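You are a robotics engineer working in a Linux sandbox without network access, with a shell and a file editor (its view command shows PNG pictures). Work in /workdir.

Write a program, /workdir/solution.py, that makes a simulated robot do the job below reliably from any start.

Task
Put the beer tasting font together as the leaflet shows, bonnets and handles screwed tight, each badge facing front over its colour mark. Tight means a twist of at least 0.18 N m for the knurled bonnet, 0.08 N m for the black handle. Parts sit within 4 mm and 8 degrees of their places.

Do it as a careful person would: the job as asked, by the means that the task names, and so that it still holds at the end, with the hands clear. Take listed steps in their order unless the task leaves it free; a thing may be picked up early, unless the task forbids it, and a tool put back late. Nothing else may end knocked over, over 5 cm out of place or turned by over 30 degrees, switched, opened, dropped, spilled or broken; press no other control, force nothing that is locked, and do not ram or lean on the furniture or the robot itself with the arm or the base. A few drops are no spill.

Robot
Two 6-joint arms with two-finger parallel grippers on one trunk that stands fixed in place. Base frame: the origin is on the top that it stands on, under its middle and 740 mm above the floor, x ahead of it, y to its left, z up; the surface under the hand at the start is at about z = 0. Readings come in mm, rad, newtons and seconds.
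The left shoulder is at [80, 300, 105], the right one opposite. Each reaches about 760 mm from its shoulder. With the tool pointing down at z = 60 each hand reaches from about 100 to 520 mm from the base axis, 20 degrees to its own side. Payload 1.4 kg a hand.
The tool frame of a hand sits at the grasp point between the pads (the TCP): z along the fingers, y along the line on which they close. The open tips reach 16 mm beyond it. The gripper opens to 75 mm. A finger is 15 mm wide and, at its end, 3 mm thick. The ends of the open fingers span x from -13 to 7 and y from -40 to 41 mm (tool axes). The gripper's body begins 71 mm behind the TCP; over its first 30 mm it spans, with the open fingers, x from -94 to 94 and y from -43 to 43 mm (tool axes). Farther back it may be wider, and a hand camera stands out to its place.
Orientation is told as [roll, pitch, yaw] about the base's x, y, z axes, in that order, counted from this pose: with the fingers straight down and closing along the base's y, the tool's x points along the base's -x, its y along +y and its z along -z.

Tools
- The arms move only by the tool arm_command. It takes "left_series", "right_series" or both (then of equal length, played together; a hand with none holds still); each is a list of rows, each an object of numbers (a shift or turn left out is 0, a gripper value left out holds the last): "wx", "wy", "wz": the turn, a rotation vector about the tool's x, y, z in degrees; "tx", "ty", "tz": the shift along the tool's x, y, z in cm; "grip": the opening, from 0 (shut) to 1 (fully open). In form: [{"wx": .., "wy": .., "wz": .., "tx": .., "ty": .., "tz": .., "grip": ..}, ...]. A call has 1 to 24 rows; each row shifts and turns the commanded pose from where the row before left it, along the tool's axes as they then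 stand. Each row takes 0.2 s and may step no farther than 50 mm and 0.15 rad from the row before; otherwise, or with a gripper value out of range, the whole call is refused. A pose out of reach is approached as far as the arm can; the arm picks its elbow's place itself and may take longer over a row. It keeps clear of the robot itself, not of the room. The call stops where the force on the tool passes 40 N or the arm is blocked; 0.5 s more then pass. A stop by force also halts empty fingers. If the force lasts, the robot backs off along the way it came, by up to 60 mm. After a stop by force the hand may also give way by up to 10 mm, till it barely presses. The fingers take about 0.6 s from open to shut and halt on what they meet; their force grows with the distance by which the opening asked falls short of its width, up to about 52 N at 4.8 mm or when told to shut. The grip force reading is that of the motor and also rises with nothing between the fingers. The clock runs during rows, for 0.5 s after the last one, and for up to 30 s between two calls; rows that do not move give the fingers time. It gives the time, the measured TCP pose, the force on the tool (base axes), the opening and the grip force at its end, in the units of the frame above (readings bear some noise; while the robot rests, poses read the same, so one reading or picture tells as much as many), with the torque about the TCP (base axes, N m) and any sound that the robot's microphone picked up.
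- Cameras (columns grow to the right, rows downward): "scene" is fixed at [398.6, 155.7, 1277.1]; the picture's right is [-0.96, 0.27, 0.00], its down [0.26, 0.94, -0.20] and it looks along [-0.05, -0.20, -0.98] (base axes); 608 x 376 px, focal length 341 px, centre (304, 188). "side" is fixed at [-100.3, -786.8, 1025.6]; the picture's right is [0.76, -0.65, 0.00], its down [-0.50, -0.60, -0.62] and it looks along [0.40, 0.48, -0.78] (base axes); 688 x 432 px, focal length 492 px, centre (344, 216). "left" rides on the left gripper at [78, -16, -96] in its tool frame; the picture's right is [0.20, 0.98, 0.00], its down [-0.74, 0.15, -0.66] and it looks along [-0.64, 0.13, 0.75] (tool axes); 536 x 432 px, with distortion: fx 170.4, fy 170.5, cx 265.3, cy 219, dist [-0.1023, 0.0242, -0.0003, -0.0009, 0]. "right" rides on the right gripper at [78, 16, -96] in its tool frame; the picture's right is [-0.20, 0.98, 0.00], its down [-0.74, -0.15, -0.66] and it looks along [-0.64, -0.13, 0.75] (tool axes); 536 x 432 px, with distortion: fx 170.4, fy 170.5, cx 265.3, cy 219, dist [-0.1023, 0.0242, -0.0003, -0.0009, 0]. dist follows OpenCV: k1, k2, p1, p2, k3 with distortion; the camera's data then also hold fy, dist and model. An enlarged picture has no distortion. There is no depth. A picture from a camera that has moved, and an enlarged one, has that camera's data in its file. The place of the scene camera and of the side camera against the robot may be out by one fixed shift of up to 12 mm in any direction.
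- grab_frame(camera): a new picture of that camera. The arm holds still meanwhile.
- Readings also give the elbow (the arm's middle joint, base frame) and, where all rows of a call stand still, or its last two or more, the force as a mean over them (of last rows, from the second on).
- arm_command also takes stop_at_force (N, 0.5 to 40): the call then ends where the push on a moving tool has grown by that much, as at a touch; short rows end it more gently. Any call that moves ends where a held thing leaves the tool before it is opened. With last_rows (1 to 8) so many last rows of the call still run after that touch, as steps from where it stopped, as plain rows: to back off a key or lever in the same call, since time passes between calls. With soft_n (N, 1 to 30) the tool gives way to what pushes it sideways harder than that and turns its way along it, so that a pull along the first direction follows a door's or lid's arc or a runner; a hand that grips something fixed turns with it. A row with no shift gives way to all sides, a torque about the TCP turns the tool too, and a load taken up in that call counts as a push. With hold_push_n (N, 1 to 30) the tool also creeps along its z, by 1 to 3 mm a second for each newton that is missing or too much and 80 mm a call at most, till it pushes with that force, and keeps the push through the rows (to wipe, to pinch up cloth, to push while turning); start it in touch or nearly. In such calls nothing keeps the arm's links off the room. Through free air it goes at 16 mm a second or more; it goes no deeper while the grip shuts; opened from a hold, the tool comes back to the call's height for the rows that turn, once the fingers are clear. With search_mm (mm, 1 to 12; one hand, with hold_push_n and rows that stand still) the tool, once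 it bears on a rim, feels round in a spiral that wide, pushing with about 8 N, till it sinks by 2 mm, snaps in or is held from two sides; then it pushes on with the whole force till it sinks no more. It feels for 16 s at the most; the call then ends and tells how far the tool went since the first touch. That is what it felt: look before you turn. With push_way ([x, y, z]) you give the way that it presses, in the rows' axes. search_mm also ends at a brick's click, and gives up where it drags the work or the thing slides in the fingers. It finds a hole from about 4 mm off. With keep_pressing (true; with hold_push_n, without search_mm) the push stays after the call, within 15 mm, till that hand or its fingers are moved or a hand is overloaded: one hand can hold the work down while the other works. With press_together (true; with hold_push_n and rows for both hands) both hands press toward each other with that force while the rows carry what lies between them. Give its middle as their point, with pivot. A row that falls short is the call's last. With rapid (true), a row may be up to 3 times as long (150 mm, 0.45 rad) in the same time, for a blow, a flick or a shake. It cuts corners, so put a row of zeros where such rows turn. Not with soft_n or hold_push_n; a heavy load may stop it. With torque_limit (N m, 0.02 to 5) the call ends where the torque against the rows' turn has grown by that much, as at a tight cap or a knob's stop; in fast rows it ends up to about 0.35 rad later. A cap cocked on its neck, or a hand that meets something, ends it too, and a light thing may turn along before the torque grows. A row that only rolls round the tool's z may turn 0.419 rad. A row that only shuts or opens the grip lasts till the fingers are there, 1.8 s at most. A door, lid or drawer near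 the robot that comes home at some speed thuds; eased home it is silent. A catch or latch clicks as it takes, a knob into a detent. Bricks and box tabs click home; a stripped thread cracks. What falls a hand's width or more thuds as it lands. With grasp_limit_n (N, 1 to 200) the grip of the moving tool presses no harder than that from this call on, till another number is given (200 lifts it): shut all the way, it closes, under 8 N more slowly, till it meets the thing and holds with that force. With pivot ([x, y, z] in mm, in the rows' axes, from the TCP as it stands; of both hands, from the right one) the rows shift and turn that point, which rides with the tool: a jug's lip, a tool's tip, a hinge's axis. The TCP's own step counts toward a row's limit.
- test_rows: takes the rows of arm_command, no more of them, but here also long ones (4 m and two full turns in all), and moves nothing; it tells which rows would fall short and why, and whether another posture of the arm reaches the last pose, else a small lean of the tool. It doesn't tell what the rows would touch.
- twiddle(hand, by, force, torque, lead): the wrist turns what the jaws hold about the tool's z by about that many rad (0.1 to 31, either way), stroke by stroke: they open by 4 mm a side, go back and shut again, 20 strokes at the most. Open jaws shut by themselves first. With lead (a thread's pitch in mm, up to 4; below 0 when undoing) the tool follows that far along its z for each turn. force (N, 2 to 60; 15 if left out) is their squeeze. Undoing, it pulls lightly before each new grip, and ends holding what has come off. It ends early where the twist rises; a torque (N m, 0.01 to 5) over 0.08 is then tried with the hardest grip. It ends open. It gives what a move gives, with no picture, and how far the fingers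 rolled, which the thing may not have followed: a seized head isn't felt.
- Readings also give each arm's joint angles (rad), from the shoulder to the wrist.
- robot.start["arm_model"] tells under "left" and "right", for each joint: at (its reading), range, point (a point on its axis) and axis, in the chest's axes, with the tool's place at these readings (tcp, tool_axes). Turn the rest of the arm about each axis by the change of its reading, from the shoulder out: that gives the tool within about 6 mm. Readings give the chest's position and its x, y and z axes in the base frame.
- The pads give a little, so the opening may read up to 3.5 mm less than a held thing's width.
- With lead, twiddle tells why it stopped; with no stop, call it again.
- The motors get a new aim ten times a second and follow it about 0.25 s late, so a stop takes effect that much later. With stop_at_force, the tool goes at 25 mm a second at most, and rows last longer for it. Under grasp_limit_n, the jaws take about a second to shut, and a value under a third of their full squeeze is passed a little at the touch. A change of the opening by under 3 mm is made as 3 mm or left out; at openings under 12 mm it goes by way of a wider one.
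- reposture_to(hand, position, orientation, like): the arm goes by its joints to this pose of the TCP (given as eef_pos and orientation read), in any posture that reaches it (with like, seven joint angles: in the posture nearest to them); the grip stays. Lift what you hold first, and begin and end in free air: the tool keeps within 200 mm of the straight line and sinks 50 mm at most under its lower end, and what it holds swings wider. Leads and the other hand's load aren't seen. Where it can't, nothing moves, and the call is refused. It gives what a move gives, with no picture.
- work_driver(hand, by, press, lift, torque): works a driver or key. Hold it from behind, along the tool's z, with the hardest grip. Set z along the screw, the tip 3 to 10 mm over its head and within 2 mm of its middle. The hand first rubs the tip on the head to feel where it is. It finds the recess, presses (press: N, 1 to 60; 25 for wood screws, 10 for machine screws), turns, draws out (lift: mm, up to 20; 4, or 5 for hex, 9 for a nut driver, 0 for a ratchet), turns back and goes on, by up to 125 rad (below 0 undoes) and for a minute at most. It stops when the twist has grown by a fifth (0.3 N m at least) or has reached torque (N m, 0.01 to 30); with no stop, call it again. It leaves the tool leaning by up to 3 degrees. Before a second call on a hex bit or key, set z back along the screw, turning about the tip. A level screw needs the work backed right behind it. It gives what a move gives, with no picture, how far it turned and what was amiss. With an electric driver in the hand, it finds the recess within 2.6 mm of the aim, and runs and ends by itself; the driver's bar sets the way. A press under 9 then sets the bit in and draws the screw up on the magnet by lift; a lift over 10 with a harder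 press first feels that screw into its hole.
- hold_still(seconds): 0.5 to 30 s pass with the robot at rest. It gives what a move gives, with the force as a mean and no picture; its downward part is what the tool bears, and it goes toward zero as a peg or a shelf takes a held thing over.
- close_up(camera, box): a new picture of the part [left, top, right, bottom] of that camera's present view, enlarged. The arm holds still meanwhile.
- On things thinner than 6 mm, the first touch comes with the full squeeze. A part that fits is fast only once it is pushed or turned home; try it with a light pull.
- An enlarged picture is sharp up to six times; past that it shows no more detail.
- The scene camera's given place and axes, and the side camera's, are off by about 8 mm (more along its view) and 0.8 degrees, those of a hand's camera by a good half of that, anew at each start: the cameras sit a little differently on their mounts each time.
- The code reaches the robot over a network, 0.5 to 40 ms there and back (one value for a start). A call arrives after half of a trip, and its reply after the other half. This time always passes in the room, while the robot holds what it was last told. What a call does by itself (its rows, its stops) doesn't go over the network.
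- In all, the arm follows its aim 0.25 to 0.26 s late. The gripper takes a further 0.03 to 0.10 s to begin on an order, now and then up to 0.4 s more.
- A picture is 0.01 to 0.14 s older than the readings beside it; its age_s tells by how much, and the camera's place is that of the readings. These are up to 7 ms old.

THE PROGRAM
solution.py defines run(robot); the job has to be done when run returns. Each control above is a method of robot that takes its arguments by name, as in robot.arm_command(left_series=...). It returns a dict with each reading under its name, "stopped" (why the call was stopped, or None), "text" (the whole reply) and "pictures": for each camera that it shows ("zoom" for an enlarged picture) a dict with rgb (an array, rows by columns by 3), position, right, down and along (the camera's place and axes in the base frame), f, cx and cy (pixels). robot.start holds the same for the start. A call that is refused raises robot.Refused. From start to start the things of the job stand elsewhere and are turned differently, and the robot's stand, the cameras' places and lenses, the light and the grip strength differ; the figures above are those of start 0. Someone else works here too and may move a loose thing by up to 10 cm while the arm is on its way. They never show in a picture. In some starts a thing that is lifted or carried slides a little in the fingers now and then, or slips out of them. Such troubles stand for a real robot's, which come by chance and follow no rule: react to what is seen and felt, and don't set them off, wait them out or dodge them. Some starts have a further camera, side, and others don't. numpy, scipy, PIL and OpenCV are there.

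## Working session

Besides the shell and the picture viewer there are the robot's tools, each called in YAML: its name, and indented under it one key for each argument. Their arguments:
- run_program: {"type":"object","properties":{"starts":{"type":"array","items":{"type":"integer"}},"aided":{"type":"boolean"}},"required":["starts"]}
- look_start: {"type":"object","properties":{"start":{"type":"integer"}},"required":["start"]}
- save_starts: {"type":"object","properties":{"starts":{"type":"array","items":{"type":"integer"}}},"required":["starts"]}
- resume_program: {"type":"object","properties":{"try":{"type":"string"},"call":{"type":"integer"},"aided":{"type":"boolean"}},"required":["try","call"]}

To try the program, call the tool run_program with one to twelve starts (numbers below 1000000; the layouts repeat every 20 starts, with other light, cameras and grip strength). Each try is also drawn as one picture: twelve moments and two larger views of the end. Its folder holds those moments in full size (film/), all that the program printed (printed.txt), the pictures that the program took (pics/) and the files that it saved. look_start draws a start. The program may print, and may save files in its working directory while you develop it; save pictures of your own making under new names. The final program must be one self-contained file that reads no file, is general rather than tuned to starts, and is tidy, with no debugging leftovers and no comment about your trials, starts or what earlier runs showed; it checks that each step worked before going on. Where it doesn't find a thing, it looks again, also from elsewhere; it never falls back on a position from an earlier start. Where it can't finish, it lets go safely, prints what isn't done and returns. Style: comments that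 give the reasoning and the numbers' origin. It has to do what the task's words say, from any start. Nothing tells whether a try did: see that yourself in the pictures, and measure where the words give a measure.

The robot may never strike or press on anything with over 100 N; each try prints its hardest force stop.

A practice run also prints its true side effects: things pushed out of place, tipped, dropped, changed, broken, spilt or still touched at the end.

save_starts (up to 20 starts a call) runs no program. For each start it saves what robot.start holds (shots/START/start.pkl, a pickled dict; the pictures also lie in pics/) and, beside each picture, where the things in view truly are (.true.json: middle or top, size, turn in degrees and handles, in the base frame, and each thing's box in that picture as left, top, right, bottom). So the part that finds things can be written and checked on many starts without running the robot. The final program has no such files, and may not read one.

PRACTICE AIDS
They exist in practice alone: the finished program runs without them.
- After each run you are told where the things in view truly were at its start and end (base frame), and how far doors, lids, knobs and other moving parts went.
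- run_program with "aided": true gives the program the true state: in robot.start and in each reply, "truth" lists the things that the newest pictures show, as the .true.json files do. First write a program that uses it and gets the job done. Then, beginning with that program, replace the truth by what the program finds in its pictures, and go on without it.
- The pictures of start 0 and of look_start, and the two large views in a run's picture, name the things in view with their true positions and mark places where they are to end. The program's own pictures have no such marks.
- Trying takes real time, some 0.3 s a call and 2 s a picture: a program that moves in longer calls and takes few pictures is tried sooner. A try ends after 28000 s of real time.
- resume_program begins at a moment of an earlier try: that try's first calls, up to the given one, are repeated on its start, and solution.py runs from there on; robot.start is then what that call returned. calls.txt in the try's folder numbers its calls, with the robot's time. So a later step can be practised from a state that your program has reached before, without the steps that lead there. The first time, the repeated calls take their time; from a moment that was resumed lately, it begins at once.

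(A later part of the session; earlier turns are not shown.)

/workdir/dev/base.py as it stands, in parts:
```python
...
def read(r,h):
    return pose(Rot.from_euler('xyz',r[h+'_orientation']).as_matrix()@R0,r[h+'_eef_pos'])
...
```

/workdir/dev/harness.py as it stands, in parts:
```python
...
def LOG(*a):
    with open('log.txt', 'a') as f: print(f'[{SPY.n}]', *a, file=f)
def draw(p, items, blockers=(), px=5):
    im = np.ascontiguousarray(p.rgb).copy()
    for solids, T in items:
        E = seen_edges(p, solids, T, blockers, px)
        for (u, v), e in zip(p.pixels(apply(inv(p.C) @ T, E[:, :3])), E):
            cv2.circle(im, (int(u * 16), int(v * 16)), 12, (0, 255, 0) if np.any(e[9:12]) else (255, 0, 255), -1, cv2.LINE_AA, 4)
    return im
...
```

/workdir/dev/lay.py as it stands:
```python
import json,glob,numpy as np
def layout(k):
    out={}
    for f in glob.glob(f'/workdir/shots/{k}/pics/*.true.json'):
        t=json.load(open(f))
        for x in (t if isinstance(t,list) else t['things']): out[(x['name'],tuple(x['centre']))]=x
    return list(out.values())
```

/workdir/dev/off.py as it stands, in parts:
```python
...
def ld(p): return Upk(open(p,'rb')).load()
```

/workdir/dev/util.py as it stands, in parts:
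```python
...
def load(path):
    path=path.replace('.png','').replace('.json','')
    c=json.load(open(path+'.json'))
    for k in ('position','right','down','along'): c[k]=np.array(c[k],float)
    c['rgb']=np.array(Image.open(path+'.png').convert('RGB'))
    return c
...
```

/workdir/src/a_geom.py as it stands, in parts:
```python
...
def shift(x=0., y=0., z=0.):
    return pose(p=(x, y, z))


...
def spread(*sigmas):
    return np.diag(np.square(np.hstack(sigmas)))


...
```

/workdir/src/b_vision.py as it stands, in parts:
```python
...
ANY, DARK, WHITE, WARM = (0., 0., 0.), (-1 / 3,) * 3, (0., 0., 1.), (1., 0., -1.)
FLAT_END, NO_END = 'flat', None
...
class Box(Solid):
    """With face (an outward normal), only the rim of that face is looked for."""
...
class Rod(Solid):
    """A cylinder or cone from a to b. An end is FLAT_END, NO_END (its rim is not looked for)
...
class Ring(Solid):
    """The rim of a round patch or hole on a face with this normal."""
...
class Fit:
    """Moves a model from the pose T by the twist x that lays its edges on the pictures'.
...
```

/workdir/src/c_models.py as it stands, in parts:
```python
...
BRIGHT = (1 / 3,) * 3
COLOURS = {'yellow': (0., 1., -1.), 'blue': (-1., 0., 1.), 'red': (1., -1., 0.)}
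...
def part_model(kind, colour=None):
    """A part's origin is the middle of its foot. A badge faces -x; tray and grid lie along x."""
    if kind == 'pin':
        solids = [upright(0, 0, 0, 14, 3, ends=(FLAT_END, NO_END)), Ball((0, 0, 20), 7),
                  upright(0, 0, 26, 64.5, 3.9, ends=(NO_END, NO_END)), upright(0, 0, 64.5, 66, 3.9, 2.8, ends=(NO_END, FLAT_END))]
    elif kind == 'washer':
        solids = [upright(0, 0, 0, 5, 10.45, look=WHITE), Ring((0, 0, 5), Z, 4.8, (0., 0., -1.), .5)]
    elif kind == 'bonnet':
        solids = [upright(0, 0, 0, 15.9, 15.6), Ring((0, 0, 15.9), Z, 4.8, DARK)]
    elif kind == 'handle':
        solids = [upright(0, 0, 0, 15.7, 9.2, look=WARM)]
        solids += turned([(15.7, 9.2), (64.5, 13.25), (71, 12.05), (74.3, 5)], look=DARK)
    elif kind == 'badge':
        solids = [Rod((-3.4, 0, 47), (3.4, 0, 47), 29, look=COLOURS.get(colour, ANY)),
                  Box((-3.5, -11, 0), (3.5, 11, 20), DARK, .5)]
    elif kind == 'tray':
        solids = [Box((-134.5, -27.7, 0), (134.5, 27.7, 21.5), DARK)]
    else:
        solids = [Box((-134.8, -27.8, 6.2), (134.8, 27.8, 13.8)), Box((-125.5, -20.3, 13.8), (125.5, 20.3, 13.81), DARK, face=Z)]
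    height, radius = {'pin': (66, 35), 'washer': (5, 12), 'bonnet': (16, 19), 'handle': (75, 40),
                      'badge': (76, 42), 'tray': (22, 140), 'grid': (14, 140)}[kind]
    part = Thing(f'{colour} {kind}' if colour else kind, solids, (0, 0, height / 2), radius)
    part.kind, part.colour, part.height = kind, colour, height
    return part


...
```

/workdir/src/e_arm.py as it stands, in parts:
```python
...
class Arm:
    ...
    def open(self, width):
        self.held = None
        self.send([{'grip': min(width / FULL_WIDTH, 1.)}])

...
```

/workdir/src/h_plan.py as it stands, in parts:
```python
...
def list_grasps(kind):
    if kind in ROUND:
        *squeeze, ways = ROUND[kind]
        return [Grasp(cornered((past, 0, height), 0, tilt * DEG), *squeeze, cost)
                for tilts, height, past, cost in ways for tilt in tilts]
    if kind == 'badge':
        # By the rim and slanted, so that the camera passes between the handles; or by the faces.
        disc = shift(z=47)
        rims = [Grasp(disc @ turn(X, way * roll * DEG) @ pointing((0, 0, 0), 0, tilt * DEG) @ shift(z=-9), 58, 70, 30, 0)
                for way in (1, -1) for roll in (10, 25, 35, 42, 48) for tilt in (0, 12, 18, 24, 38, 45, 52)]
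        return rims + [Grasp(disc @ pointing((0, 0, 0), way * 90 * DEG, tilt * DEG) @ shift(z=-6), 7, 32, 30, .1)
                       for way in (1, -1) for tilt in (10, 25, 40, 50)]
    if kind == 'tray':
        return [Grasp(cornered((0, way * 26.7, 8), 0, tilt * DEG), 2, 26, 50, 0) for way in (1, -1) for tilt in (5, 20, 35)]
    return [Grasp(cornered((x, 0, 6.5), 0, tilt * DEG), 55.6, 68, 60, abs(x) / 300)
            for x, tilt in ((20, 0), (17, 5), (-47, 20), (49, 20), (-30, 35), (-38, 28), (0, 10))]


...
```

```bash
cd /workdir; cat src/i_skills.py src/j_job.py
```

```text
# ======================================================================== picking and placing

def look_at_part(arm, part, least=.35):
    unsure = math.sqrt(np.trace(part.doubt[:3, :3]) + arm.unsureness(part.centre()) ** 2)
    pictures = arm.pictures((part.centre(), max(part.radius, 25) + 2 * unsure + 8))
    if part.kind in PATCHES or part.centre()[2] > 12:
        sight_marks(arm, part.centre(), pictures)
    return arm.sight(part, pictures, least)


def raised(arm, T, width, ignore, most):
    """T, raised by as much of most as the arm can do in comfort."""
    for lift in np.linspace(most, 0, 4):
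        if lift == 0 or arm.ease([shift(z=lift) @ T], width, ignore) > .1:
            return shift(z=lift) @ T


def reach_for(arm, part, grasp, least=.35):
    """Brings the open fingers round a part, looking anew from afar, from near and from there:
    someone may move it at the last moment."""
    def tool():
        return part.T @ grasp.G

    def look():
        if not look_at_part(arm, part, least):
            raise Lost(f'the {part.name} is not where it was')

    arm.bench.clear_for(arm)
    off = way_off(part, part.T, tool())
    arm.travel(raised(arm, off @ tool(), grasp.opening, part, 60), grasp.opening)
    look()
    if arm.ease([tool(), off @ tool()], grasp.opening, part) < -.25:
        raise Failed(f'the {part.name} cannot be taken this way')
    arm.nudge(off @ tool(), step=25)
    look()
    arm.settle(off @ tool(), 2.5)
    arm.nudge(tool(), step=10)
    try:
        look()
    except Lost:
        arm.glide(off @ tool(), step=15)
        raise
    arm.settle(tool(), .8, tries=4)


def let_go(arm, part, opening):
    arm.open(opening)
    arm.nudge(way_off(part, part.T, arm.tool()) @ arm.tool(), learn=0, step=10)


def grip_doubt(part, grip, slide, swing):
    """The pads fix a part but for sliding and swinging between them; a disc held by its
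    rim can also roll."""
    sideways = swing / 2 if part.kind == 'badge' else .008
    carried = adjoint(inv(grip) @ shift(z=8))
    return carried @ spread(slide, .3, slide, sideways, swing, .015) @ carried.T


def respin(part, T):
    """Describes a part by T, another of the poses in which it looks the same."""
    carried = adjoint(inv(T) @ part.T)
    part.T, part.doubt = T, carried @ part.doubt @ carried.T


def pick(carry):
    arm, grasp, part = carry.arm, carry.grasp, carry.start.part
    respin(part, carry.start_T)
    reach_for(arm, part, grasp)
    arm.close(grasp.force)
    if not arm.feels(grasp.width):
        let_go(arm, part, grasp.opening)
        raise Lost(f'the fingers missed the {part.name}')
    # Shutting has centred the part between the pads and squared it with them.
    arm.grip = twist(untwist(inv(arm.tool()) @ part.T @ grasp.G) * [1, 0, 1, 0, 1, 0]) @ inv(grasp.G)
    arm.held, arm.held_width, part.board = part, grasp.width, None
    arm.follow([shift(z=carry.start.entry + 10) @ arm.command], step=8)
    arm.glide(raised(arm, arm.tool(), grasp.width, part, 60), step=25)
    look_in_hand(arm, arm.pictures((part.centre(), part.radius + 15), wide=part.kind not in PATCHES))


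def look_in_hand(arm, pictures):
    """Finds how the part sits in the fingers, in which it may have slid at any time."""
    for slide, swing, least in ((1.5, .04, .45), (4, .15, .35)):
        arm.held.doubt = grip_doubt(arm.held, arm.grip, slide, swing)
        if arm.sight(arm.held, pictures, least):
            return True
    return False


def place(carry):
    """Brings the held part to its stop, lowers it till it sits, and lets go."""
    arm, stop, part, bench = carry.arm, carry.end, carry.end.part, carry.arm.bench
    long = part.kind not in PATCHES

    def tool(height):
        return shift(*stop.way * height) @ carry.end_T @ inv(arm.grip)

    def height_now():
        return (part.T[:3, 3] - carry.end_T[:3, 3]) @ stop.way

    over, spot = stop.entry + 6, carry.end_T[:3, 3] + stop.way * stop.entry
    arm.travel(tool(over + 40) if long else raised(arm, tool(over), arm.held_width, part, 24))
    for _ in range(2):
        pictures = arm.pictures((spot, 150 if long else 65))
        sight_marks(arm, spot, pictures)
        look_in_hand(arm, pictures)
        if long:
            # The fingers hide the far end of a long part, so its own camera cannot tell where
            # along its length it is held.
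            part.doubt[0, 0] += 25
            bench.watch(part)
        arm.nudge(tool(over))
        arm.settle(tool(over), .7, arm.grip[:3, 3], tries=5)
        LOG('over', part.T[:3, 3] - carry.end_T[:3, 3])
    for height in np.linspace(over, -2, math.ceil((over + 2) / 9) + 1)[1:]:
        arm.nudge(tool(height), learn=0, step=4)
        LOG('down', height, part.T[:3, 3] - carry.end_T[:3, 3], arm.value('force'))
        # Left behind by its aim, the part stands on a rim: it is rubbed round in widening rings.
        rings = [2., 3.5, 5.]
        while height_now() > max(height, 0) + 3.5 and rings:
            ring = [shift(rings[0] * math.cos(a), rings[0] * math.sin(a)) for a in np.arange(8) * 45 * DEG]
            arm.follow([S @ arm.command for S in ring + [np.eye(4)]])
            LOG('wiggle', rings[0], part.T[:3, 3] - carry.end_T[:3, 3], arm.value('force'))
            rings.pop(0)
        if height_now() > max(height, 0) + 3.5:
            arm.nudge(tool(over), learn=0)
            raise Failed(f'the {part.name} does not go in')
    if part.kind == 'tray':
        # An end that has come down on a rail slides off it, whichever it is.
        arm.follow([shift(*way * 7 * carry.end_T[:3, 0]) @ arm.command for way in (1, -1, 0)], step=4)
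    let_go(arm, part, carry.grasp.opening)


def push_home(bench, part, height):
    """Pushes tray or grid toward the fence, with shut fingertips at the middle of its front."""
    def tip(x, heading, tilt, lift=0.):
        ahead = 13 * math.cos(tilt) * math.cos(heading) + 3.4 * abs(math.sin(heading))
        return bench.font.T @ cornered((x - ahead, 0, height + lift), heading, tilt)

    front, home = apply(inv(bench.font.T), part.centre())[0] - 28, FENCE_X - 55.5
    options = [(arm.ease([tip(front - 10, h, t), tip(front - 10, h, t, 30), tip(home, h, t)], 0, part) - .2 * abs(h), arm, h, t)
               for arm in bench.arms.values() for h in np.arange(-60, 61, 15) * DEG for t in (38 * DEG, 42 * DEG, 46 * DEG)]
    ease, arm, h, t = max(options, key=lambda option: option[0])
    bench.clear_for(arm)
    arm.travel(tip(front - 12, h, t, 50), 0)
    arm.sight(bench.font, arm.pictures((part.centre(), 150)))
    arm.nudge(tip(front - 10, h, t, 12))
    arm.nudge(tip(front - 10, h, t))
    arm.nudge(tip(home + 3, h, t), learn=0, step=4)
    arm.glide(tip(home - 15, h, t, 5), tip(home - 25, h, t, 50), step=15)


# ======================================================================== screwing

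# How far the part sinks in its three turns (mm), and the twist at which turning stops (N m).
# The twists are well over the 0.18 and 0.08 asked for, as the wrist reads them only to 0.1.
THREADS = {'bonnet': (4., .32), 'handle': (3., .22)}
STROKE_STEP = 8 * DEG


def best_stroke(bench, part):
    """The arm, the grasp and the headings, falling, for the longest free stroke round a part."""
    options, headings = [], np.arange(16, -17, -1) * STROKE_STEP
    for arm, grasp in itertools.product(bench.arms.values(), list_grasps(part.kind)):
        if grasp.cost < .4:
            tools = [flat(*part.T[:2, 3], heading, part.T[2, 3]) @ grasp.G for heading in headings]
            eases = [arm.ease([T, shift(z=-4) @ T], grasp.opening, part) for T in tools]
            for first in range(len(tools)):
                if eases[first] > 0 and arm.ease([way_off(part, part.T, tools[first]) @ tools[first]], grasp.opening, part) > 0:
                    options += [((last - first) * math.sqrt(min(eases[first:last + 1])) / (1 + grasp.cost), arm, grasp, headings[first:last + 1])
                                for last in range(first + 3, min(first + 13, len(tools))) if min(eases[first:last + 1]) > 0]
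    if not options:
        raise Failed(f'no arm can turn the {part.name}')
    return max(options, key=lambda option: option[0])[1:]


def screw(bench, part, seat):
    """Screws a part that rests on its thread down to seat, stroke by stroke, till two strokes
    running are stopped by the twist."""
    drop, torque = THREADS[part.kind]
    arm, grasp, headings = best_stroke(bench, part)
    LOG('stroke', arm.hand, headings[[0, -1]] / DEG, lean_of(grasp.G @ FINGERS_DOWN) / DEG)
    turned, stops = 0., 0

    def rest(heading):
        return flat(*seat[:2, 3], heading, seat[2, 3] + drop * max(1 - turned / (6 * math.pi), 0))

    bench.put(part, rest(headings[0]), spread(.3, .3, 1.5, .005, .005, .001))
    reach_for(arm, part, grasp, least=0)
    while stops < 2 and turned < 10 * math.pi:
        arm.close(38)
        if not arm.feels(grasp.width):
            let_go(arm, part, grasp.opening)
            raise Lost(f'the {part.name} is not on its tap')
        before = arm.tool()
        # A push of some newtons, from aiming 2 mm low, starts the thread.
        free = arm.nudge(*[shift(z=-2) @ rest(h) @ grasp.G for h in headings[1:]], learn=0, step=49, torque_limit=torque)
        stroke = yaw_of(before @ inv(arm.tool()))
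        turned, stops = turned + stroke, 0 if free else stops + 1
        LOG('turn', round(stroke / DEG), round(turned / DEG), free, arm.value('wrist_torque'), arm.value('force'), arm.miss(rest(headings[0] - stroke) @ grasp.G))
        arm.open(grasp.opening)
        part.T = rest(headings[0])
        if stops < 2:
            back = [h for h in headings[::-1] if h > headings[0] - stroke + STROKE_STEP / 2] or headings[:1]
            arm.nudge(*[rest(h) @ grasp.G for h in back], learn=.3, step=49)
            arm.settle(part.T @ grasp.G, 2, tries=2)
    let_go(arm, part, grasp.opening)
    return stops == 2


# ======================================================================== the job

# For each kind: the height of its foot when the job is done, when it is let go, and when it
# first meets something on the way down (mm over the table), measured on the assembled font.
HEIGHTS = {'pin': (172, 172, 198), 'washer': (198, 202, 238), 'bonnet': (191, 195, 238),
           'handle': (224.5, 227.5, 238), 'badge': (199, 199, 215)}
TRAY_X = FENCE_X - 28


def relays(bench, part):
    """Stops at which a part may be put down to be gripped anew."""
    stops = [Stop(part, T, 16) for T in stored_places(bench, part.kind)]
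    front, spots = apply(bench.font.T, (-240, -30, 0)), []
    others = [thing for thing in bench.obstacles() if thing is not part]
    for spot in sorted(np.c_[lattice((120, 30), (420, 30)) + (290, -50), np.full(9 * 29, 15)], key=lambda p: math.dist(p, front)):
        if (len(spots) < 4 and all(math.dist(spot, other) > 110 for other in spots)
                and all(thing.distance(spot[None])[0] > part.radius + 15 for thing in others)):
            spots.append(spot)
    return stops + [Stop(part, T, 4) for spot in spots for T in resting_poses(bench, part, spot, 8)
                    if not (part.kind == 'pin' and T[2, 2] > .9)]


def next_carry(bench, goal):
    """The carry to the goal, or else the first of two or three that lead there."""
    part, grasps = goal.part, list_grasps(goal.part.kind)
    start = Stop(part, part.T, 16)
    direct = best_carry(bench, grasps, start, goal)
    if direct:
        return direct
    stops = relays(bench, part)
    firsts = [carry for carry in (best_carry(bench, grasps, start, stop) for stop in stops) if carry]
    lasts = {stop: best_carry(bench, grasps, stop, goal) for stop in stops}
    twos = [carry for carry in firsts if lasts[carry.end]]
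    if twos:
        return max(twos, key=lambda carry: min(carry.merit, lasts[carry.end].merit))
    for carry in sorted(firsts, key=lambda carry: -carry.merit):
        if any(lasts[stop] and best_carry(bench, grasps, carry.end, stop) for stop in stops):
            return carry
    raise Failed(f'no arm can bring the {part.name} to its place')


def confirm(bench, arm, part, T, doubt):
    """Looks whether a part is near T, from where the arm is and then from two other sides."""
    for turned_by in (None, -.5, .5):
        bench.put(part, T, doubt)
        if turned_by is not None:
            arm = go_and_see(bench, part.centre(), 220 if part.radius > 100 else 150, 45 * DEG, turned_by, arm)
        if arm and look_at_part(arm, part):
            LOG('confirm', part.name, untwist(inv(T) @ part.T) * ([1] * 3 + [1 / DEG] * 3))
            return
    raise Lost(f'the {part.name} is not where it was put')


def sits(part, T):
    """Within three quarters of the 4 mm and 8 degrees allowed."""
    middle = np.linalg.norm(part.centre() - apply(T, part.middle))
    return middle < 3 and min(apart(part.T, T @ S)[1] for S in symmetries(part.kind)) < 10 * DEG


def bring(bench, goal, done):
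    """Carries a part to the goal, come what may, till done(arm) says that it sits there."""
    part, trouble = goal.part, None
    for _ in range(10):
        arm = None
        try:
            if part not in bench.things:
                hunt(bench, part)
            carry = next_carry(bench, goal)
            arm = carry.arm
            LOG('carry', part.name, arm.hand, 'final' if carry.end is goal else carry.end.T[:3, 3], round(carry.ease, 2), untwist(carry.grasp.G).round(1))
            pick(carry)
            for again in (True, True, False):
                try:
                    place(carry)
                    break
                except Failed:
                    if not (arm.held and again):
                        raise
            if carry.end is not goal:
                confirm(bench, arm, part, carry.end_T, resting_doubt(part, carry.end_T, 4))
            elif done(arm):
                return
        except Failed as failure:
            trouble = failure
            LOG('TROUBLE', failure)
            if arm and arm.held:
                raise
            if isinstance(failure, Lost):
                bench.forget(part)
    raise Failed(f'the {part.name} is not in its place: {trouble}')


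def fit_tray(bench, tray):
    """The hand would hit the spouts over the tray's place. So the tray is set down with only
    its back 19 mm between the rails, and pushed in from there."""
    outside, home = (bench.font.T @ flat(x, 0, math.pi / 2, PLATE_TOP) for x in (-141.5, TRAY_X))
    doubt = spread(2.5, 2.5, 2, .01, .015, .015)

    def done(arm):
        confirm(bench, go_and_see(bench, tray.centre(), 220, 40 * DEG, 0., arm), tray, outside, doubt)
        if tray.centre()[2] > PLATE_TOP + 13.5:
            return False
        push_home(bench, tray, PLATE_TOP + 5)
        confirm(bench, go_and_see(bench, tray.centre(), 220, 40 * DEG, 0., arm), tray, home, doubt)
        return sits(tray, home)

    bring(bench, Stop(tray, outside, 10), done)
    bench.put(tray, home)


def fit_grid(bench, grid):
    """To pass under the spouts, the grid is held leaning by 45 degrees. Its front edge is set on
    the tray's rim; let go, it tips down, and its chamfered feet centre it."""
    hinge = shift(TRAY_X - 27.8, 0, PLATE_TOP + 22.5)
    leaning, home = (bench.font.T @ hinge @ turn(Y, -lean) @ flat(27.8, 0, math.pi / 2, -6.2) for lean in (45 * DEG, 0))

    def done(arm):
        confirm(bench, go_and_see(bench, apply(home, grid.middle), 220, 40 * DEG, 0., arm), grid, home, spread(3, 3, 2, .04, .01, .02))
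        return sits(grid, home)

    bring(bench, Stop(grid, leaning, 10, leaning[:3, 2]), done)


def goal_of(bench, part, y):
    _, let_go_at, met_at = HEIGHTS[part.kind]
    return Stop(part, bench.font.T @ shift(0 if part.kind == 'badge' else TAP_X, y, let_go_at), met_at - let_go_at)


def fit_part(bench, part, y):
    goal = goal_of(bench, part, y)
    seat = shift(z=HEIGHTS[part.kind][0] - goal.T[2, 3]) @ goal.T
    rests = seat if part.kind == 'washer' else goal.T

    def done(arm):
        confirm(bench, arm, part, rests, spread(.8, .8, 2.5, .02, .02, .02))
        return sits(part, rests)

    bring(bench, goal, done)
    bench.put(part, rests)
    checkpoint(bench)


def run(robot):
    bench = Bench(robot)
    survey(bench)
    colours = read_marks(bench)
    parts = [thing for thing in bench.things if thing.kind]
    bench.parts, bench.colours = parts, colours
    missing = check_boards(bench)
    LOG(colours, [p.name for p in parts if p.colour], 'missing', [p.name for p in missing])
    checkpoint(bench)
    rest(bench)


def rest(bench):
    parts, colours = bench.parts, bench.colours
    earlier, bench.earlier = bench.earlier, {}
    for part in parts:
        if part not in bench.things:
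            hunt(bench, part)
            LOG('found', part.name, part.centre(), part.T[:3, 2])
    bench.earlier = earlier
    of = lambda kind: [p for p in parts if p.kind == kind]
    done = bench.__dict__.setdefault('done', set())
    if 'tray' not in done:
        fit_tray(bench, of('tray')[0]); done.add('tray'); checkpoint(bench)
    if 'grid' not in done:
        fit_grid(bench, of('grid')[0]); done.add('grid'); checkpoint(bench)
    for kind in ('pin', 'washer', 'bonnet', 'handle'):
        for part, y in zip(of(kind), (-95, 0, 95) if kind != 'handle' else (95, 0, -95)):
            if (kind, y) not in done:
                done.add((kind, y))
                fit_part(bench, part, y)
            if kind in THREADS and (kind, y, 1) not in done:
                LOG('screwed', screw(bench, part, bench.font.T @ shift(TAP_X, y, HEIGHTS[kind][0])))
                done.add((kind, y, 1)); checkpoint(bench)
    for part in of('badge'):
        if part.colour not in done:
            done.add(part.colour)
            fit_part(bench, part, (95, 0, -95)[colours.index(part.colour)])
    bench.clear_for()
```

```bash
cd /workdir; cat dev/harness.py dev/x.py dev/off.py; cat lg vf v par; ls dev runs
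```

```text
# ---------------------------------------------------------------- practice harness (not in the final program)
import pickle, time, traceback, os
np.set_printoptions(precision=2, suppress=True, linewidth=200)
class Spy:
    def __init__(s, robot, n=0):
        s._r, s.n, s.log, s.start, s.Refused, s.truth = robot, n, [], robot.start, robot.Refused, robot.start.get('truth')
    def __getattr__(s, k):
        f = getattr(s._r, k)
        def call(**kw):
            s.n += 1
            r = f(**kw)
            if r.get('truth'): s.truth = r['truth']
            s.log.append((s.n, k, kw, {a: b for a, b in r.items() if a != 'pictures'}))
            if k == 'arm_command' and r['stopped']: LOG('stopped', r['stopped'])
            return r
        return call
class Pk(pickle.Pickler):
    def persistent_id(s, o):
        if isinstance(o, Spy): return 'robot'
        if isinstance(o, type) and globals().get(o.__name__) is o and o.__module__ == Bench.__module__: return o.__name__
class Upk(pickle.Unpickler):
    def persistent_load(s, k): return SPY if k == 'robot' else globals()[k]
def checkpoint(b):
    r = b.readings; b.readings = {k: v for k, v in r.items() if k != 'pictures'}
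    for a in b.arms.values(): a.lens.cache = {}
    for ps in b.earlier.values():
        for p in ps: p.cache = {}
    with open(f'ck{SPY.n}.pkl', 'wb') as f: Pk(f).dump(b)
    LOG('checkpoint', SPY.n)
def restore(path):
    SPY.n = int(path.split('ck')[-1].split('.')[0])
    return Upk(open('/workdir/runs/' + path, 'rb')).load()
def LOG(*a):
    with open('log.txt', 'a') as f: print(f'[{SPY.n}]', *a, file=f)
def draw(p, items, blockers=(), px=5):
    im = np.ascontiguousarray(p.rgb).copy()
    for solids, T in items:
        E = seen_edges(p, solids, T, blockers, px)
        for (u, v), e in zip(p.pixels(apply(inv(p.C) @ T, E[:, :3])), E):
            cv2.circle(im, (int(u * 16), int(v * 16)), 12, (0, 255, 0) if np.any(e[9:12]) else (255, 0, 255), -1, cv2.LINE_AA, 4)
    return im
NOTES = [0]
def note(self, camera, thing, pictures, fit):
    NOTES[0] += 1
    LOG('fit', NOTES[0], camera, thing.name, f'{fit.score:.2f} {fit.hits:.0f} x', fit.x[:3], fit.x[3:] / DEG, 'sd', np.sqrt(np.diag(fit.cov))[:3])
    os.makedirs('fits', exist_ok=True)
    bl = self.blockers(thing)
    ims = [draw(p, [(thing.solids, fit.T)], bl) for p in pictures]
    h = max(i.shape[0] for i in ims)
    im = np.hstack([np.pad(i[::-1, ::-1] if camera in SIDE else i, ((0, h - len(i)), (0, 0), (0, 0))) for i in ims])
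    cv2.imwrite(f'fits/{NOTES[0]:03d}_{SPY.n}_{camera}_{thing.name.replace(" ", "")}.jpg', im[..., ::-1], [1, 92])
    if KEEP:
        ps = []
        for p in pictures:
            q = Picture.__new__(Picture); q.__dict__ = {**p.__dict__, 'cache': {}, 'C': p.C.copy()}; ps.append(q)
        with open(f'fits/{NOTES[0]:03d}.pkl', 'wb') as f: Pk(f).dump(dict(pictures=ps, thing=thing, T=fit.T, x=fit.x, blockers=bl))
KEEP = True
Bench.note = note
def truth(*names):
    SPY.grab_frame(camera='scene')
    for t in SPY.truth or ():
        if any(n in t['name'] for n in names): LOG('  truth', t['name'], t['centre'], 'yaw', t.get('yaw'), 'tilt', t.get('tilt'), t.get('foot_top_z'))
real_run = globals().get('run')
def run(robot):
    global SPY
    SPY = Spy(robot)
    try: (globals().get('experiment') or real_run)(SPY)
    except Exception: LOG(traceback.format_exc()); print(traceback.format_exc()[-600:])
    finally: pickle.dump(SPY.log, open('calls.pkl', 'wb'))
def rel(b,t): 
    T=inv(b.font.T)@t.T;return T[:3,3].round(2),(rotvec(T)/DEG).round(1)
def parts(b,kind): return [t for t in b.things if t.kind==kind]
def tr(name,cam='scene',z=-1):
    SPY.grab_frame(camera=cam);t=[t for t in SPY.truth or () if name in t['name'] and t['centre'][2]>z]
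    return [(t['centre'],t['yaw'],t['tilt']) for t in t]
def shot(a,name,c,r,items=()):
    p=a.pictures((c,r),wide=False)[0]
    im=draw(p,[(t.solids,t.T) for t in items],[],9)[::-1,::-1]
    cv2.imwrite(f's{SPY.n:03d}_{name}.jpg',im[...,::-1],[1,92]);return p
def fix(b): return b,b.arms['left'],b.arms['right']
def move(b,p,T,entry,way=Z,e0=0):
    gs=list_grasps(p.kind);c=best_carry(b,gs,Stop(p,p.T,e0),Stop(p,b.font.T@T,entry,b.font.T[:3,:3]@way))
    LOG('carry',p.name,c.arm.hand,gs.index(c.grasp),c.ease)
    pick(c);LOG('grip',untwist(c.arm.grip@c.grasp.G),c.arm.width(),tr(p.kind,c.arm.hand));place(c);LOG('placed',rel(b,p),tr(p.kind,c.arm.hand));return c
import glob,pickle,sys,time,os
exec(''.join(open(f).read() for f in sorted(glob.glob('/workdir/src/*.py'))))
exec(open('/workdir/dev/lay.py').read())
np.set_printoptions(precision=2, suppress=True, linewidth=200)
FONTS=[(442,-125),(427,-139),(408,-250),(421,-143),(438,-167),(468,-143),(378,-94),(365,-88),(436,-45),(409,-162),(396,-79),(387,-67),(448,-147),(439,-55),(460,-140),(452,-12),(440,-55),(429,-142),(335,-81),(430,-118)]
class Rb: pass
def fake(k):
    r=Rb();r.start=pickle.load(open(f'/workdir/shots/{k}/start.pkl','rb'));b=Bench(r);b.readings=dict(r.start)
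    for h in SIDE: setp(b,h,park_pose(h))
    b.font=font_model();b.put(b.font,flat(*FONTS[k]))
    L=layout(k);g=lambda n:[x for x in L if n in x['name'] and 'board' not in x['name']]
    P=lambda x,d=0:flat(*x['centre'][:2],(x['yaw']+d)*DEG)
    pin=min(g('pin'),key=lambda x:x['centre'][0])
    for m,T in ((parts_board_model(),P(pin,90)@shift(75,45)),(handle_board_model(),P(g('yellow')[0],90)@shift(0,28))):
        b.put(m,T)
        for kind,y,z in STORED[m.name]:
            for x in (-75,0,75):
                p=part_model(kind);p.board=m;b.put(p,T@shift(x,y,z))
    for n in ('tray','grid'): b.put(part_model(n),P(g(n)[0]))
    for x in L:
        if 'leaflet' in x['name'] or 'card' in x['name']: b.cards=getattr(b,'cards',[])+[x]
    return b
def parts(b,kind): return [t for t in b.things if t.kind==kind]
def setp(b,h,T):
    b.readings[h+'_eef_pos']=T[:3,3];b.readings[h+'_orientation']=Rotation.from_matrix((T@FINGERS_DOWN)[:3,:3]).as_euler('xyz');b.arms[h].command=T
class Upk(pickle.Unpickler):
    def persistent_load(s,k): return None if k=='robot' else globals()[k]
def ld(p): return Upk(open(p,'rb')).load()
#!/usr/bin/env python3
# lg RUN [from [to]] [-a]: compact log
import sys,glob,re
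a=[x for x in sys.argv[1:] if x[0]!='-'];d=glob.glob(f'/workdir/runs/{a[0]}*')[0];lo=int(a[1]) if len(a)>1 else 0;hi=int(a[2]) if len(a)>2 else 1e9
out='';n=0
for l in open(d+'/log.txt'):
    m=re.match(r'\[(\d+)\] (.*)',l)
    if m: n=int(m[1]);l=m[2]
    if not lo<=n<=hi: continue
    l=re.sub(r'\[ +','[',re.sub(r' +',' ',l.rstrip()))
    f=re.match(r'fit (\d+) (\w+) (.*) (\d\.\d\d) (\d+) x \[(.*?)\] \[(.*?)\]',l)
    if f and '-a' not in sys.argv:
        x=max(abs(float(v)) for v in f[6].split());out+=f' #{f[1]}{f[3].split()[-1][:3]}{f[4][1:]}/{f[5]}'+(f'^{x:.0f}' if x>1.5 else '')
    elif l.startswith(('over','down','turn','checkpoint')) and '-a' not in sys.argv and '-m' not in sys.argv:
        if l[0]=='t': out+=' t'+l.split()[1]+('' if 'True' in l else '!')
        if l[0]=='c': out+=f' ck{n}'
    else: out+=f'\n[{n}] '+l[:230]
print(out)
#!/usr/bin/env python3
# vf RUN scale n n n ... : fits side by side
import sys,glob
from PIL import Image,ImageDraw
run,sc=sys.argv[1],float(sys.argv[2]);d=glob.glob(f'/workdir/runs/{run}*')[0];ims=[]
for n in sys.argv[3:]:
    z=n.endswith('z');f=glob.glob(f'{d}/fits/{int(n.rstrip("z")):03d}_*.jpg')[0];i=Image.open(f)
    if z and i.width>700: i=i.crop((i.width-536,0,i.width,i.height))
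    i=i.resize((int(i.width*sc),int(i.height*sc)),Image.LANCZOS);ImageDraw.Draw(i).text((2,2),f.split('/')[-1],fill=(255,255,0));ims.append(i)
x=y=h=0;pos=[];wd=0
for i in ims:
    if x+i.width>1620 and x: x=0;y+=h;h=0
    pos.append((x,y));x+=i.width;h=max(h,i.height);wd=max(wd,x)
W=Image.new('RGB',(wd,y+h))
for i,p in zip(ims,pos): W.paste(i,p)
W.save('/tmp/a.png')
#!/usr/bin/env python3
import sys,glob
sys.path.insert(0,'/workdir/dev')
from PIL import Image,ImageDraw
import os
cols=int(sys.argv[1]);sc=float(sys.argv[2]);fs=sys.argv[3:]
ims=[]
for f in fs:
    i=Image.open(f).convert('RGB')
    if i.width>1000 and 'film' not in f: i=i.crop((i.width-536,0,i.width,i.height))
    if f.endswith('.png') and i.size==(536,432): i=i.rotate(180)
    i=i.resize((int(i.width*sc),int(i.height*sc)),Image.LANCZOS);ImageDraw.Draw(i).text((2,2),os.path.basename(f),fill=(255,255,0));ims.append(i)
w=max(i.width for i in ims);h=max(i.height for i in ims)
W=Image.new('RGB',(w*min(cols,len(ims)),h*((len(ims)+cols-1)//cols)))
for k,i in enumerate(ims): W.paste(i,(k%cols*w,k//cols*h))
W.save('/tmp/a.png')
#!/bin/bash
export OMP_NUM_THREADS=1 OPENBLAS_NUM_THREADS=1
python $1 0 1 2 3 4 5 6 7 8 9 > /tmp/o1 2>&1 & python $1 10 11 12 13 14 15 16 17 18 19 > /tmp/o2 2>&1; wait; cat /tmp/o1 /tmp/o2
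dev:
ba.py
ba4.pkl
base.py
coll.py
e1.py
e10.py
e11.py
e12.py
e2.py
e3.py
e4.py
e5.py
e6.py
e7.py
e8.py
e9.py
eng.py
fit.py
fix1.pkl
font1.pkl
font2.pkl
font3.pkl
fontm.py
harness.py
lay.py
m0.pkl
mounts.pkl
off.py
p1.py
p2.py
p3.py
pm.py
pre.py
pre2.py
raw.pkl
t1.py
t10.py
t2.py
t3.py
t4.py
t5.py
t6.py
t7.py
t8.py
t9.py
util.py
views.pkl
x.py

runs:
002_start0
003_start0
004_start0
005_start0
005_start1
005_start2
005_start3
005_start4
005_start6
006_start0
007_start0
008_start0
008_start20
008_start40
008_start60
009_start0
010_start13
010_start14
010_start7
010_start8
011_start0
011_start11
011_start18
011_start7
012_start0
013_start0
014_start0
015_start0
016_start0
017_start0
018_start0
019_start0
020_start0
021_start0
022_start0
023_start0
024_start0
```

```bash
cd /workdir; ./vf 024 1 27 28 29 33; ./lg 024 | head -30
```

```text
 #1fon.79/342^19 #2fon.82/440^12 #3lea.59/91^36 #4lea.56/89^134 #5boa.85/368^6 #6boa.82/221^3 #7tra.88/186^3 #8gri.82/287^4 #9fon.69/420^26 #10fon.73/412^4 #11fon.76/476^14 #12fon.76/465^4 #13boa.67/196 #14pin.73/36^6 #15pin.70/53^2 #16pin.65/59 #17was.84/41 #18was.91/80 #19was.93/72 #20bon.95/24 #21bon.07/8 #22bon.83/113 #23boa.66/150^2 #24han.66/21 #25han.70/71 #26han.71/70 #27bad.45/41 #28bad.44/60 #29bad.62/84
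[70] ('yellow', 'blue', 'red') ['red badge', 'yellow badge', 'blue badge'] missing ['bonnet', 'red badge', 'yellow badge'] ck70 #30boa.90/243 #31bon.83/59
[76] found bonnet [409.96 169.24 16.77] [-0. 0. -1.] #32boa.60/144 #33bad.51/53
[82] found red badge [332.65 -419.52 47.92] [0. 0. 1.] #34boa.80/188 #35bad.12/4 #36bad.10/9 #37bad.09/8 #38bad.19/15 #39fon.85/392^2 #40bad.13/18 #41bad.03/4 #42bad.10/9 #43bad.07/8 #44fon.66/246 #45bad.05/6 #46bad.11/8 #47bad.07/7 #48bad.08/5 #49bad.03/2 #50bad.04/4 #51bad.05/6 #52bad.01/1 #53bad.00/0 #54bad.00/0 #55bad.02/1 #56bad.01/0 #57bad.06/6 #58bad.07/7 #59bad.10/10 #60bad.08/7 #61bad.06/7 #62bad.02/3 #63bad.00/0 #64bad.02/3 #65boa.80/198 #66bad.03/3 #67bad.04/1 #68bad.15/11 #69bad.05/5 #70boa.71/69 #71bad.15/20 #72bad.12/2 #73bad.14/18 #74bad.18/22 #75boa.69/140 #76bad.11/11 #77bad.08/2 #78bad.09/7 #79bad.39/30 #80boa.55/75 #81bad.22/16 #82bad.16/8 #83bad.25/13 #84bad.16/8 #85fon.31/30 #86bad.03/3 #87bad.05/5 #88bad.06/7 #89bad.11/3 #90boa.00/0 #91bad.06/4 #92bad.03/2 #93bad.04/3 #94bad.03/3 #95fon.80/586^2 #96bad.09/11 #97bad.02/3 #98bad.04/5 #99bad.03/3 #100bad.10/14 #101bad.09/12 #102bad.09/12 #103bad.05/7 #104fon.75/289 #105bad.13/14 #106bad.07/9 #107bad.15/15 #108bad.09/11 #109bad.12/13 #110bad.10/14 #111bad.12/6 #112bad.12/16 #113fon.66/489 #114bad.08/6 #115bad.14/7 #116bad.12/8 #117bad.32/12 #118bad.10/13 #119bad.11/14 #120bad.11/15 #121bad.11/12
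[232] Traceback (most recent call last):
[232]  File "solution.py", line 2071, in run
[232]  try: (globals().get('experiment') or real_run)(SPY)
[232]  ~~~~~~~~~~~~~~~~~~~~~~~~~~~~~~~~~~~~~~~~~^^^^^
[232]  File "solution.py", line 1973, in run
[232]  rest(bench)
[232]  ~~~~^^^^^^^
[232]  File "solution.py", line 1981, in rest
[232]  hunt(bench, part)
[232]  ~~~~^^^^^^^^^^^^^
[232]  File "solution.py", line 1461, in hunt
[232]  raise Failed(f'the {part.name} is nowhere to be seen')
[232] <run_path>.Failed: the yellow badge is nowhere to be seen
[232] 
```

View /tmp/a.png

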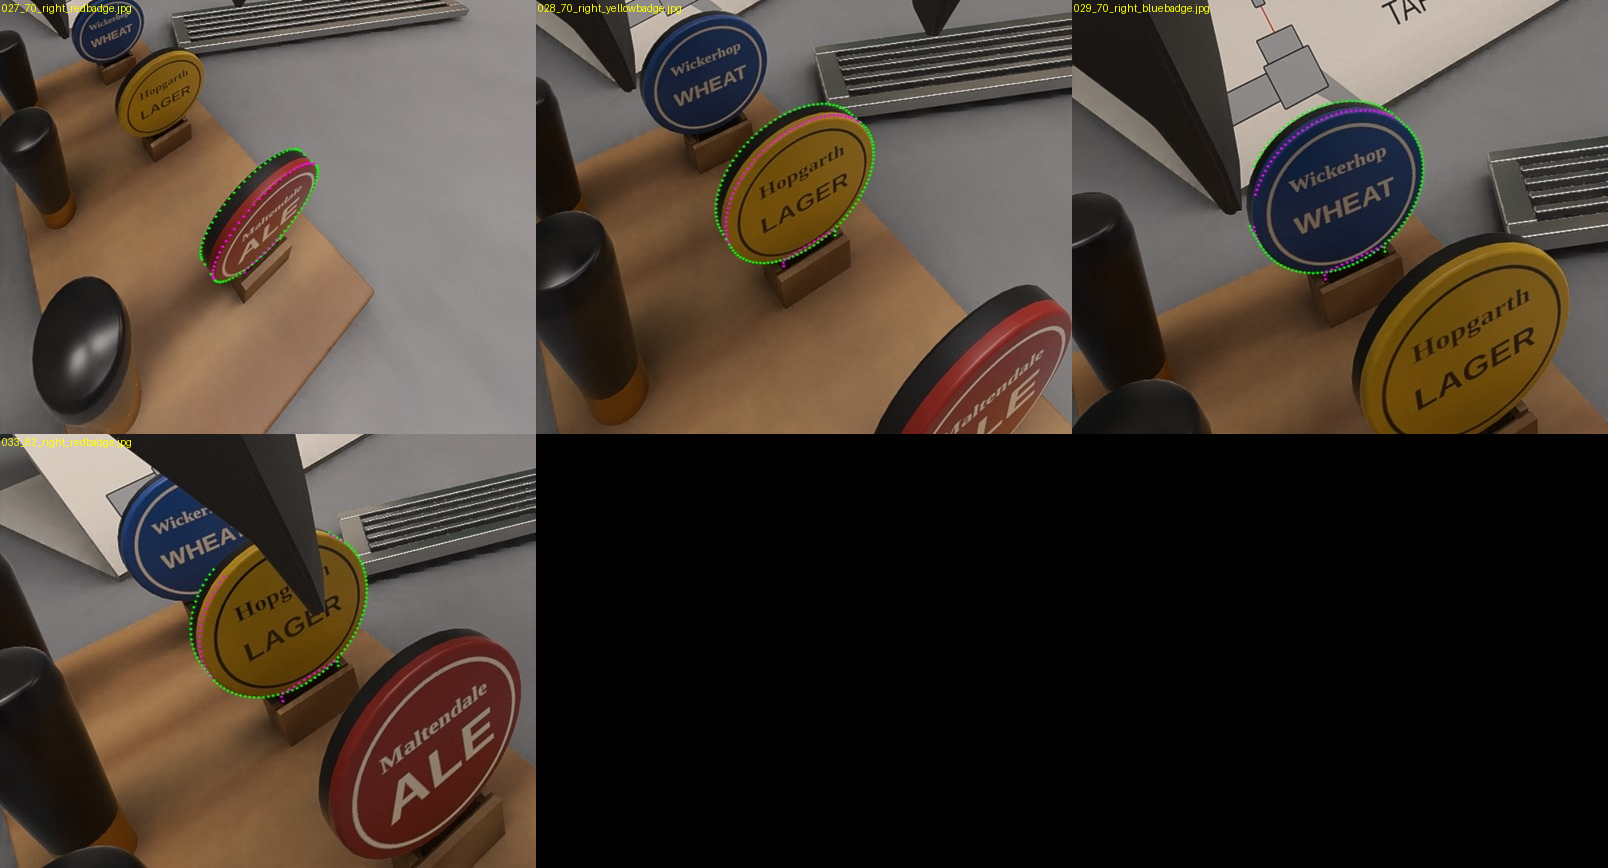

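```bash
cd /workdir; cat > dev/t11.py <<'E'
exec(open('dev/off.py').read())
from scipy.optimize import minimize
exec(open('dev/harness.py').read().split('NOTES')[0].split("def LOG")[1].split('\n',2)[2])
D=[ld(f'runs/024_start0/fits/{n:03d}.pkl') for n in (27,28,29,33)]
cols=['red','yellow','blue','yellow']
def model(c,xb=3.4,xm=0,xf=-3.4,r=29,rr=26,rf=29):
    col=COLOURS[c]
    ink=DARK if c=='yellow' else BRIGHT
    return [Rod((xm,0,47),(xb,0,47),r,look=DARK,ends=(NO_END,FLAT_END)),
      Rod((xf,0,47),(xm,0,47),rf,look=col),
      Ring((xf,0,47),-X,rr,ink),Box((-3.5,-11,0),(3.5,11,20),DARK,.5)]
def sc(**k):
    out=[]
    for d,c in zip(D,cols):
        f=Fit([(p,model(c,**k)) for p in d['pictures']],d['T'],spread(1,1,1,.02,.02,.02),(10,8,6,4,4,4),d['blockers']);out.append(f)
    return out
for name,vals in (('rr',(24.5,25,25.5,26,26.5,27)),):
    for v in vals: print(name,v,[round(f.score,2) for f in sc(**{name:v})])
k=dict(rr=25.5,xb=3.4,xm=0,r=29,rf=29)
for it in range(2):
  for name,dv in (('rr',.25),('xm',.4),('xb',.4),('r',.25),('rf',.25)):
    vals=k[name]+dv*np.arange(-3,4);s=[np.mean([f.score for f in sc(**{**k,name:v})]) for v in vals];k[name]=vals[np.argmax(s)];print(name,vals,np.round(s,2))
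print(k)
fs=sc(**k)
im=np.hstack([draw(d['pictures'][0],[(model(c,**k),f.T)],d['blockers'],7)[::-1,::-1] for d,c,f in zip(D[:3],cols,fs)])
cv2.imwrite('/tmp/a.png',im[...,::-1])
for f,d in zip(fs,D): print(f.score,f.x,f.T[:3,3])
E
python dev/t11.py; python - <<'E'
import json
for t in json.load(open('/workdir/shots/0/pics/000_scene.true.json')) if False else []: pass
import glob
print(glob.glob('/workdir/shots/0/*')+glob.glob('/workdir/shots/0/pics/*'))
E
grep -h -A0 badge /workdir/shots/0/pics/*scene*.true.json | head -c 1500
```

```text
rr 24.5 [np.float64(0.53), np.float64(0.49), np.float64(0.54), np.float64(0.51)]
rr 25 [np.float64(0.56), np.float64(0.58), np.float64(0.65), np.float64(0.57)]
rr 25.5 [np.float64(0.54), np.float64(0.53), np.float64(0.68), np.float64(0.6)]
rr 26 [np.float64(0.43), np.float64(0.47), np.float64(0.6), np.float64(0.61)]
rr 26.5 [np.float64(0.42), np.float64(0.49), np.float64(0.57), np.float64(0.6)]
rr 27 [np.float64(0.4), np.float64(0.48), np.float64(0.53), np.float64(0.52)]
rr [24.75 25.   25.25 25.5  25.75 26.   26.25] [0.55 0.59 0.61 0.59 0.54 0.53 0.52]
xm [-1.2 -0.8 -0.4  0.   0.4  0.8  1.2] [0.59 0.6  0.58 0.61 0.57 0.54 0.51]
xb [2.2 2.6 3.  3.4 3.8 4.2 4.6] [0.58 0.59 0.6  0.61 0.63 0.67 0.66]
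r [28.25 28.5  28.75 29.   29.25 29.5  29.75] [0.57 0.61 0.65 0.67 0.64 0.6  0.58]
rf [28.25 28.5  28.75 29.   29.25 29.5  29.75] [0.65 0.69 0.7  0.67 0.62 0.56 0.51]
rr [24.5  24.75 25.   25.25 25.5  25.75 26.  ] [0.59 0.63 0.67 0.7  0.69 0.65 0.63]
xm [-1.2 -0.8 -0.4  0.   0.4  0.8  1.2] [0.61 0.61 0.64 0.7  0.7  0.67 0.64]
xb [3.  3.4 3.8 4.2 4.6 5.  5.4] [0.64 0.66 0.69 0.7  0.67 0.61 0.6 ]
r [28.25 28.5  28.75 29.   29.25 29.5  29.75] [0.62 0.66 0.7  0.7  0.66 0.62 0.61]
rf [28.   28.25 28.5  28.75 29.   29.25 29.5 ] [0.63 0.65 0.69 0.7  0.67 0.62 0.56]
{'rr': np.float64(25.25), 'xb': np.float64(4.2), 'xm': np.float64(0.0), 'r': np.float64(29.0), 'rf': np.float64(28.75)}
0.6578202120559944 [ 0.1  -0.1  -0.25  0.   -0.01  0.  ] [ 257.94 -420.18    9.68]
0.6880924542163488 [ 0.06  0.04 -0.36 -0.   -0.01  0.  ] [ 332.65 -419.61    9.59]
0.7623112532290057 [ 0.16 -0.14 -0.31  0.   -0.01  0.  ] [ 407.96 -418.7     9.22]
0.6870972352771971 [ 0.08 -0.07 -0.12  0.   -0.01  0.01] [ 332.55 -419.75    9.8 ]
['/workdir/shots/0/start.pkl', '/workdir/shots/0/pics', '/workdir/shots/0/pics/000_scene.png', '/workdir/shots/0/pics/000_left.json', '/workdir/shots/0/pics/000_left.png', '/workdir/shots/0/pics/000_side.true.json', '/workdir/shots/0/pics/000_scene.json', '/workdir/shots/0/pics/000_scene.true.json', '/workdir/shots/0/pics/000_right.true.json', '/workdir/shots/0/pics/000_right.png', '/workdir/shots/0/pics/000_left.true.json', '/workdir/shots/0/pics/000_side.json', '/workdir/shots/0/pics/000_right.json', '/workdir/shots/0/pics/000_side.png']
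{"time_s": 0.0, "things": [{"name": "ball pin", "centre": [359.0, 50.0, 43.0], "size": [14.0, 14.0, 66.0], "yaw": -86.0, "tilt": 0, "foot_top_z": [10.0, 76.0]}, {"name": "nylon washer", "centre": [357.0, 95.0, 21.0], "size": [21.0, 21.0, 5.0], "yaw": -86.0, "tilt": 0, "foot_top_z": [18.0, 23.0]}, {"name": "yellow beer badge", "centre": [338.0, -428.0, 48.0], "size": [58.0, 8.0, 76.0], "yaw": -89.0, "tilt": 0, "foot_top_z": [10.0, 86.0]}, {"name": "ball pin", "centre": [434.0, 55.0, 43.0], "size": [14.0, 14.0, 66.0], "yaw": -86.0, "tilt": 0, "foot_top_z": [10.0, 76.0]}, {"name": "nylon washer", "centre": [432.0, 100.0, 21.0], "size": [21.0, 21.0, 5.0], "yaw": -86.0, "tilt": 0, "foot_top_z": [18.0, 23.0]}, {"name": "blue beer badge", "centre": [413.0, -427.0, 48.0], "size": [58.0, 8.0, 76.0], "yaw": -89.0, "tilt": 0, "foot_top_z": [10.0, 86.0], "box": [258, 104, 264, 119]}, {"name": "ball pin", "centre": [509.0, 60.0, 43.0], "size": [14.0, 14.0, 66.0], "yaw": -86.0, "tilt": 0, "foot_top_z": [10.0, 76.0]}, {"name": "nylon washer", "centre": [506.0, 105.0, 21.0], "size": [21.0, 21.0, 5.0], "yaw": -86.0, "tilt": 0, "foot_top_z": [18.0, 23.0]}, {"name": "red beer badge", "centre": [263.0, -429.0, 48.0], "size": [58.0, 8.0, 76.0], "yaw": -89.0, "tilt": 0, "foot_top_z": [10.0, 86.0], "box": [296, 94, 302, 109]}, {"name": "narrow drip tray", "centre": [361.0, 325.0, 11.0], "size": [270.0, 56.0, 22.0], "yaw": 136.0, "tilt": 0, "foot_top_z": [0.0, 22.0], "box": [293, 281, 366, 334]}, {"
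```

View /tmp/a.png

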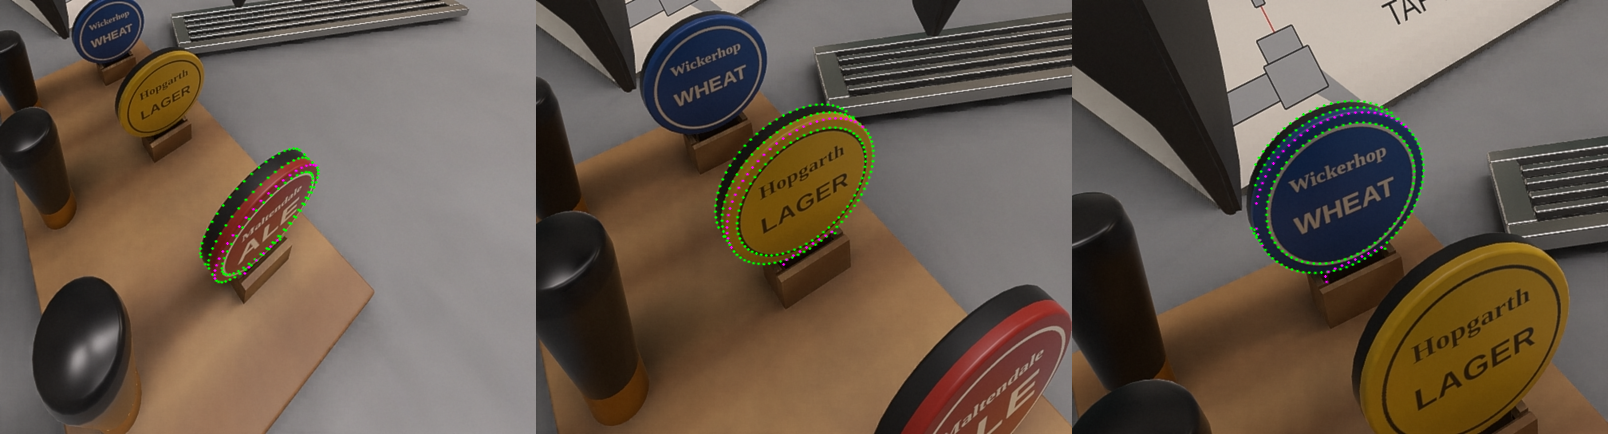

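```bash
cd /workdir; python - <<'E'
import re
p='src/c_models.py';s=open(p).read()
s=s.replace("""        solids = [Rod((-3.4, 0, 47), (3.4, 0, 47), 29, look=COLOURS.get(colour, ANY)),
                  Box((-3.5, -11, 0), (3.5, 11, 20), DARK, .5)]""","""        ink = {'yellow': DARK, None: ANY}.get(colour, BRIGHT)
        solids = [Rod((-.2, 0, 47), (4, 0, 47), 29, look=DARK, ends=(NO_END, FLAT_END)),
                  Rod((-3.6, 0, 47), (-.2, 0, 47), 28.8, look=COLOURS.get(colour, ANY)),
                  Ring((-3.6, 0, 47), -X, 25.3, ink), Box((-3.5, -11, 0), (3.5, 11, 20), DARK, .5)]""")
s=s.replace("Ring((0, 0, 15.9), Z, 4.8, DARK)]","Ring((0, 0, 15.9), Z, 4.8, DARK), Ring((0, 0, 0), -Z, 11.5)]")
open(p,'w').write(s)
p='src/h_plan.py';s=open(p).read()
s=s.replace("shift(z=-6), 7, 32","shift(z=-6), 8, 32")
open(p,'w').write(s)
E
./mk
```

```text
(no output)
```

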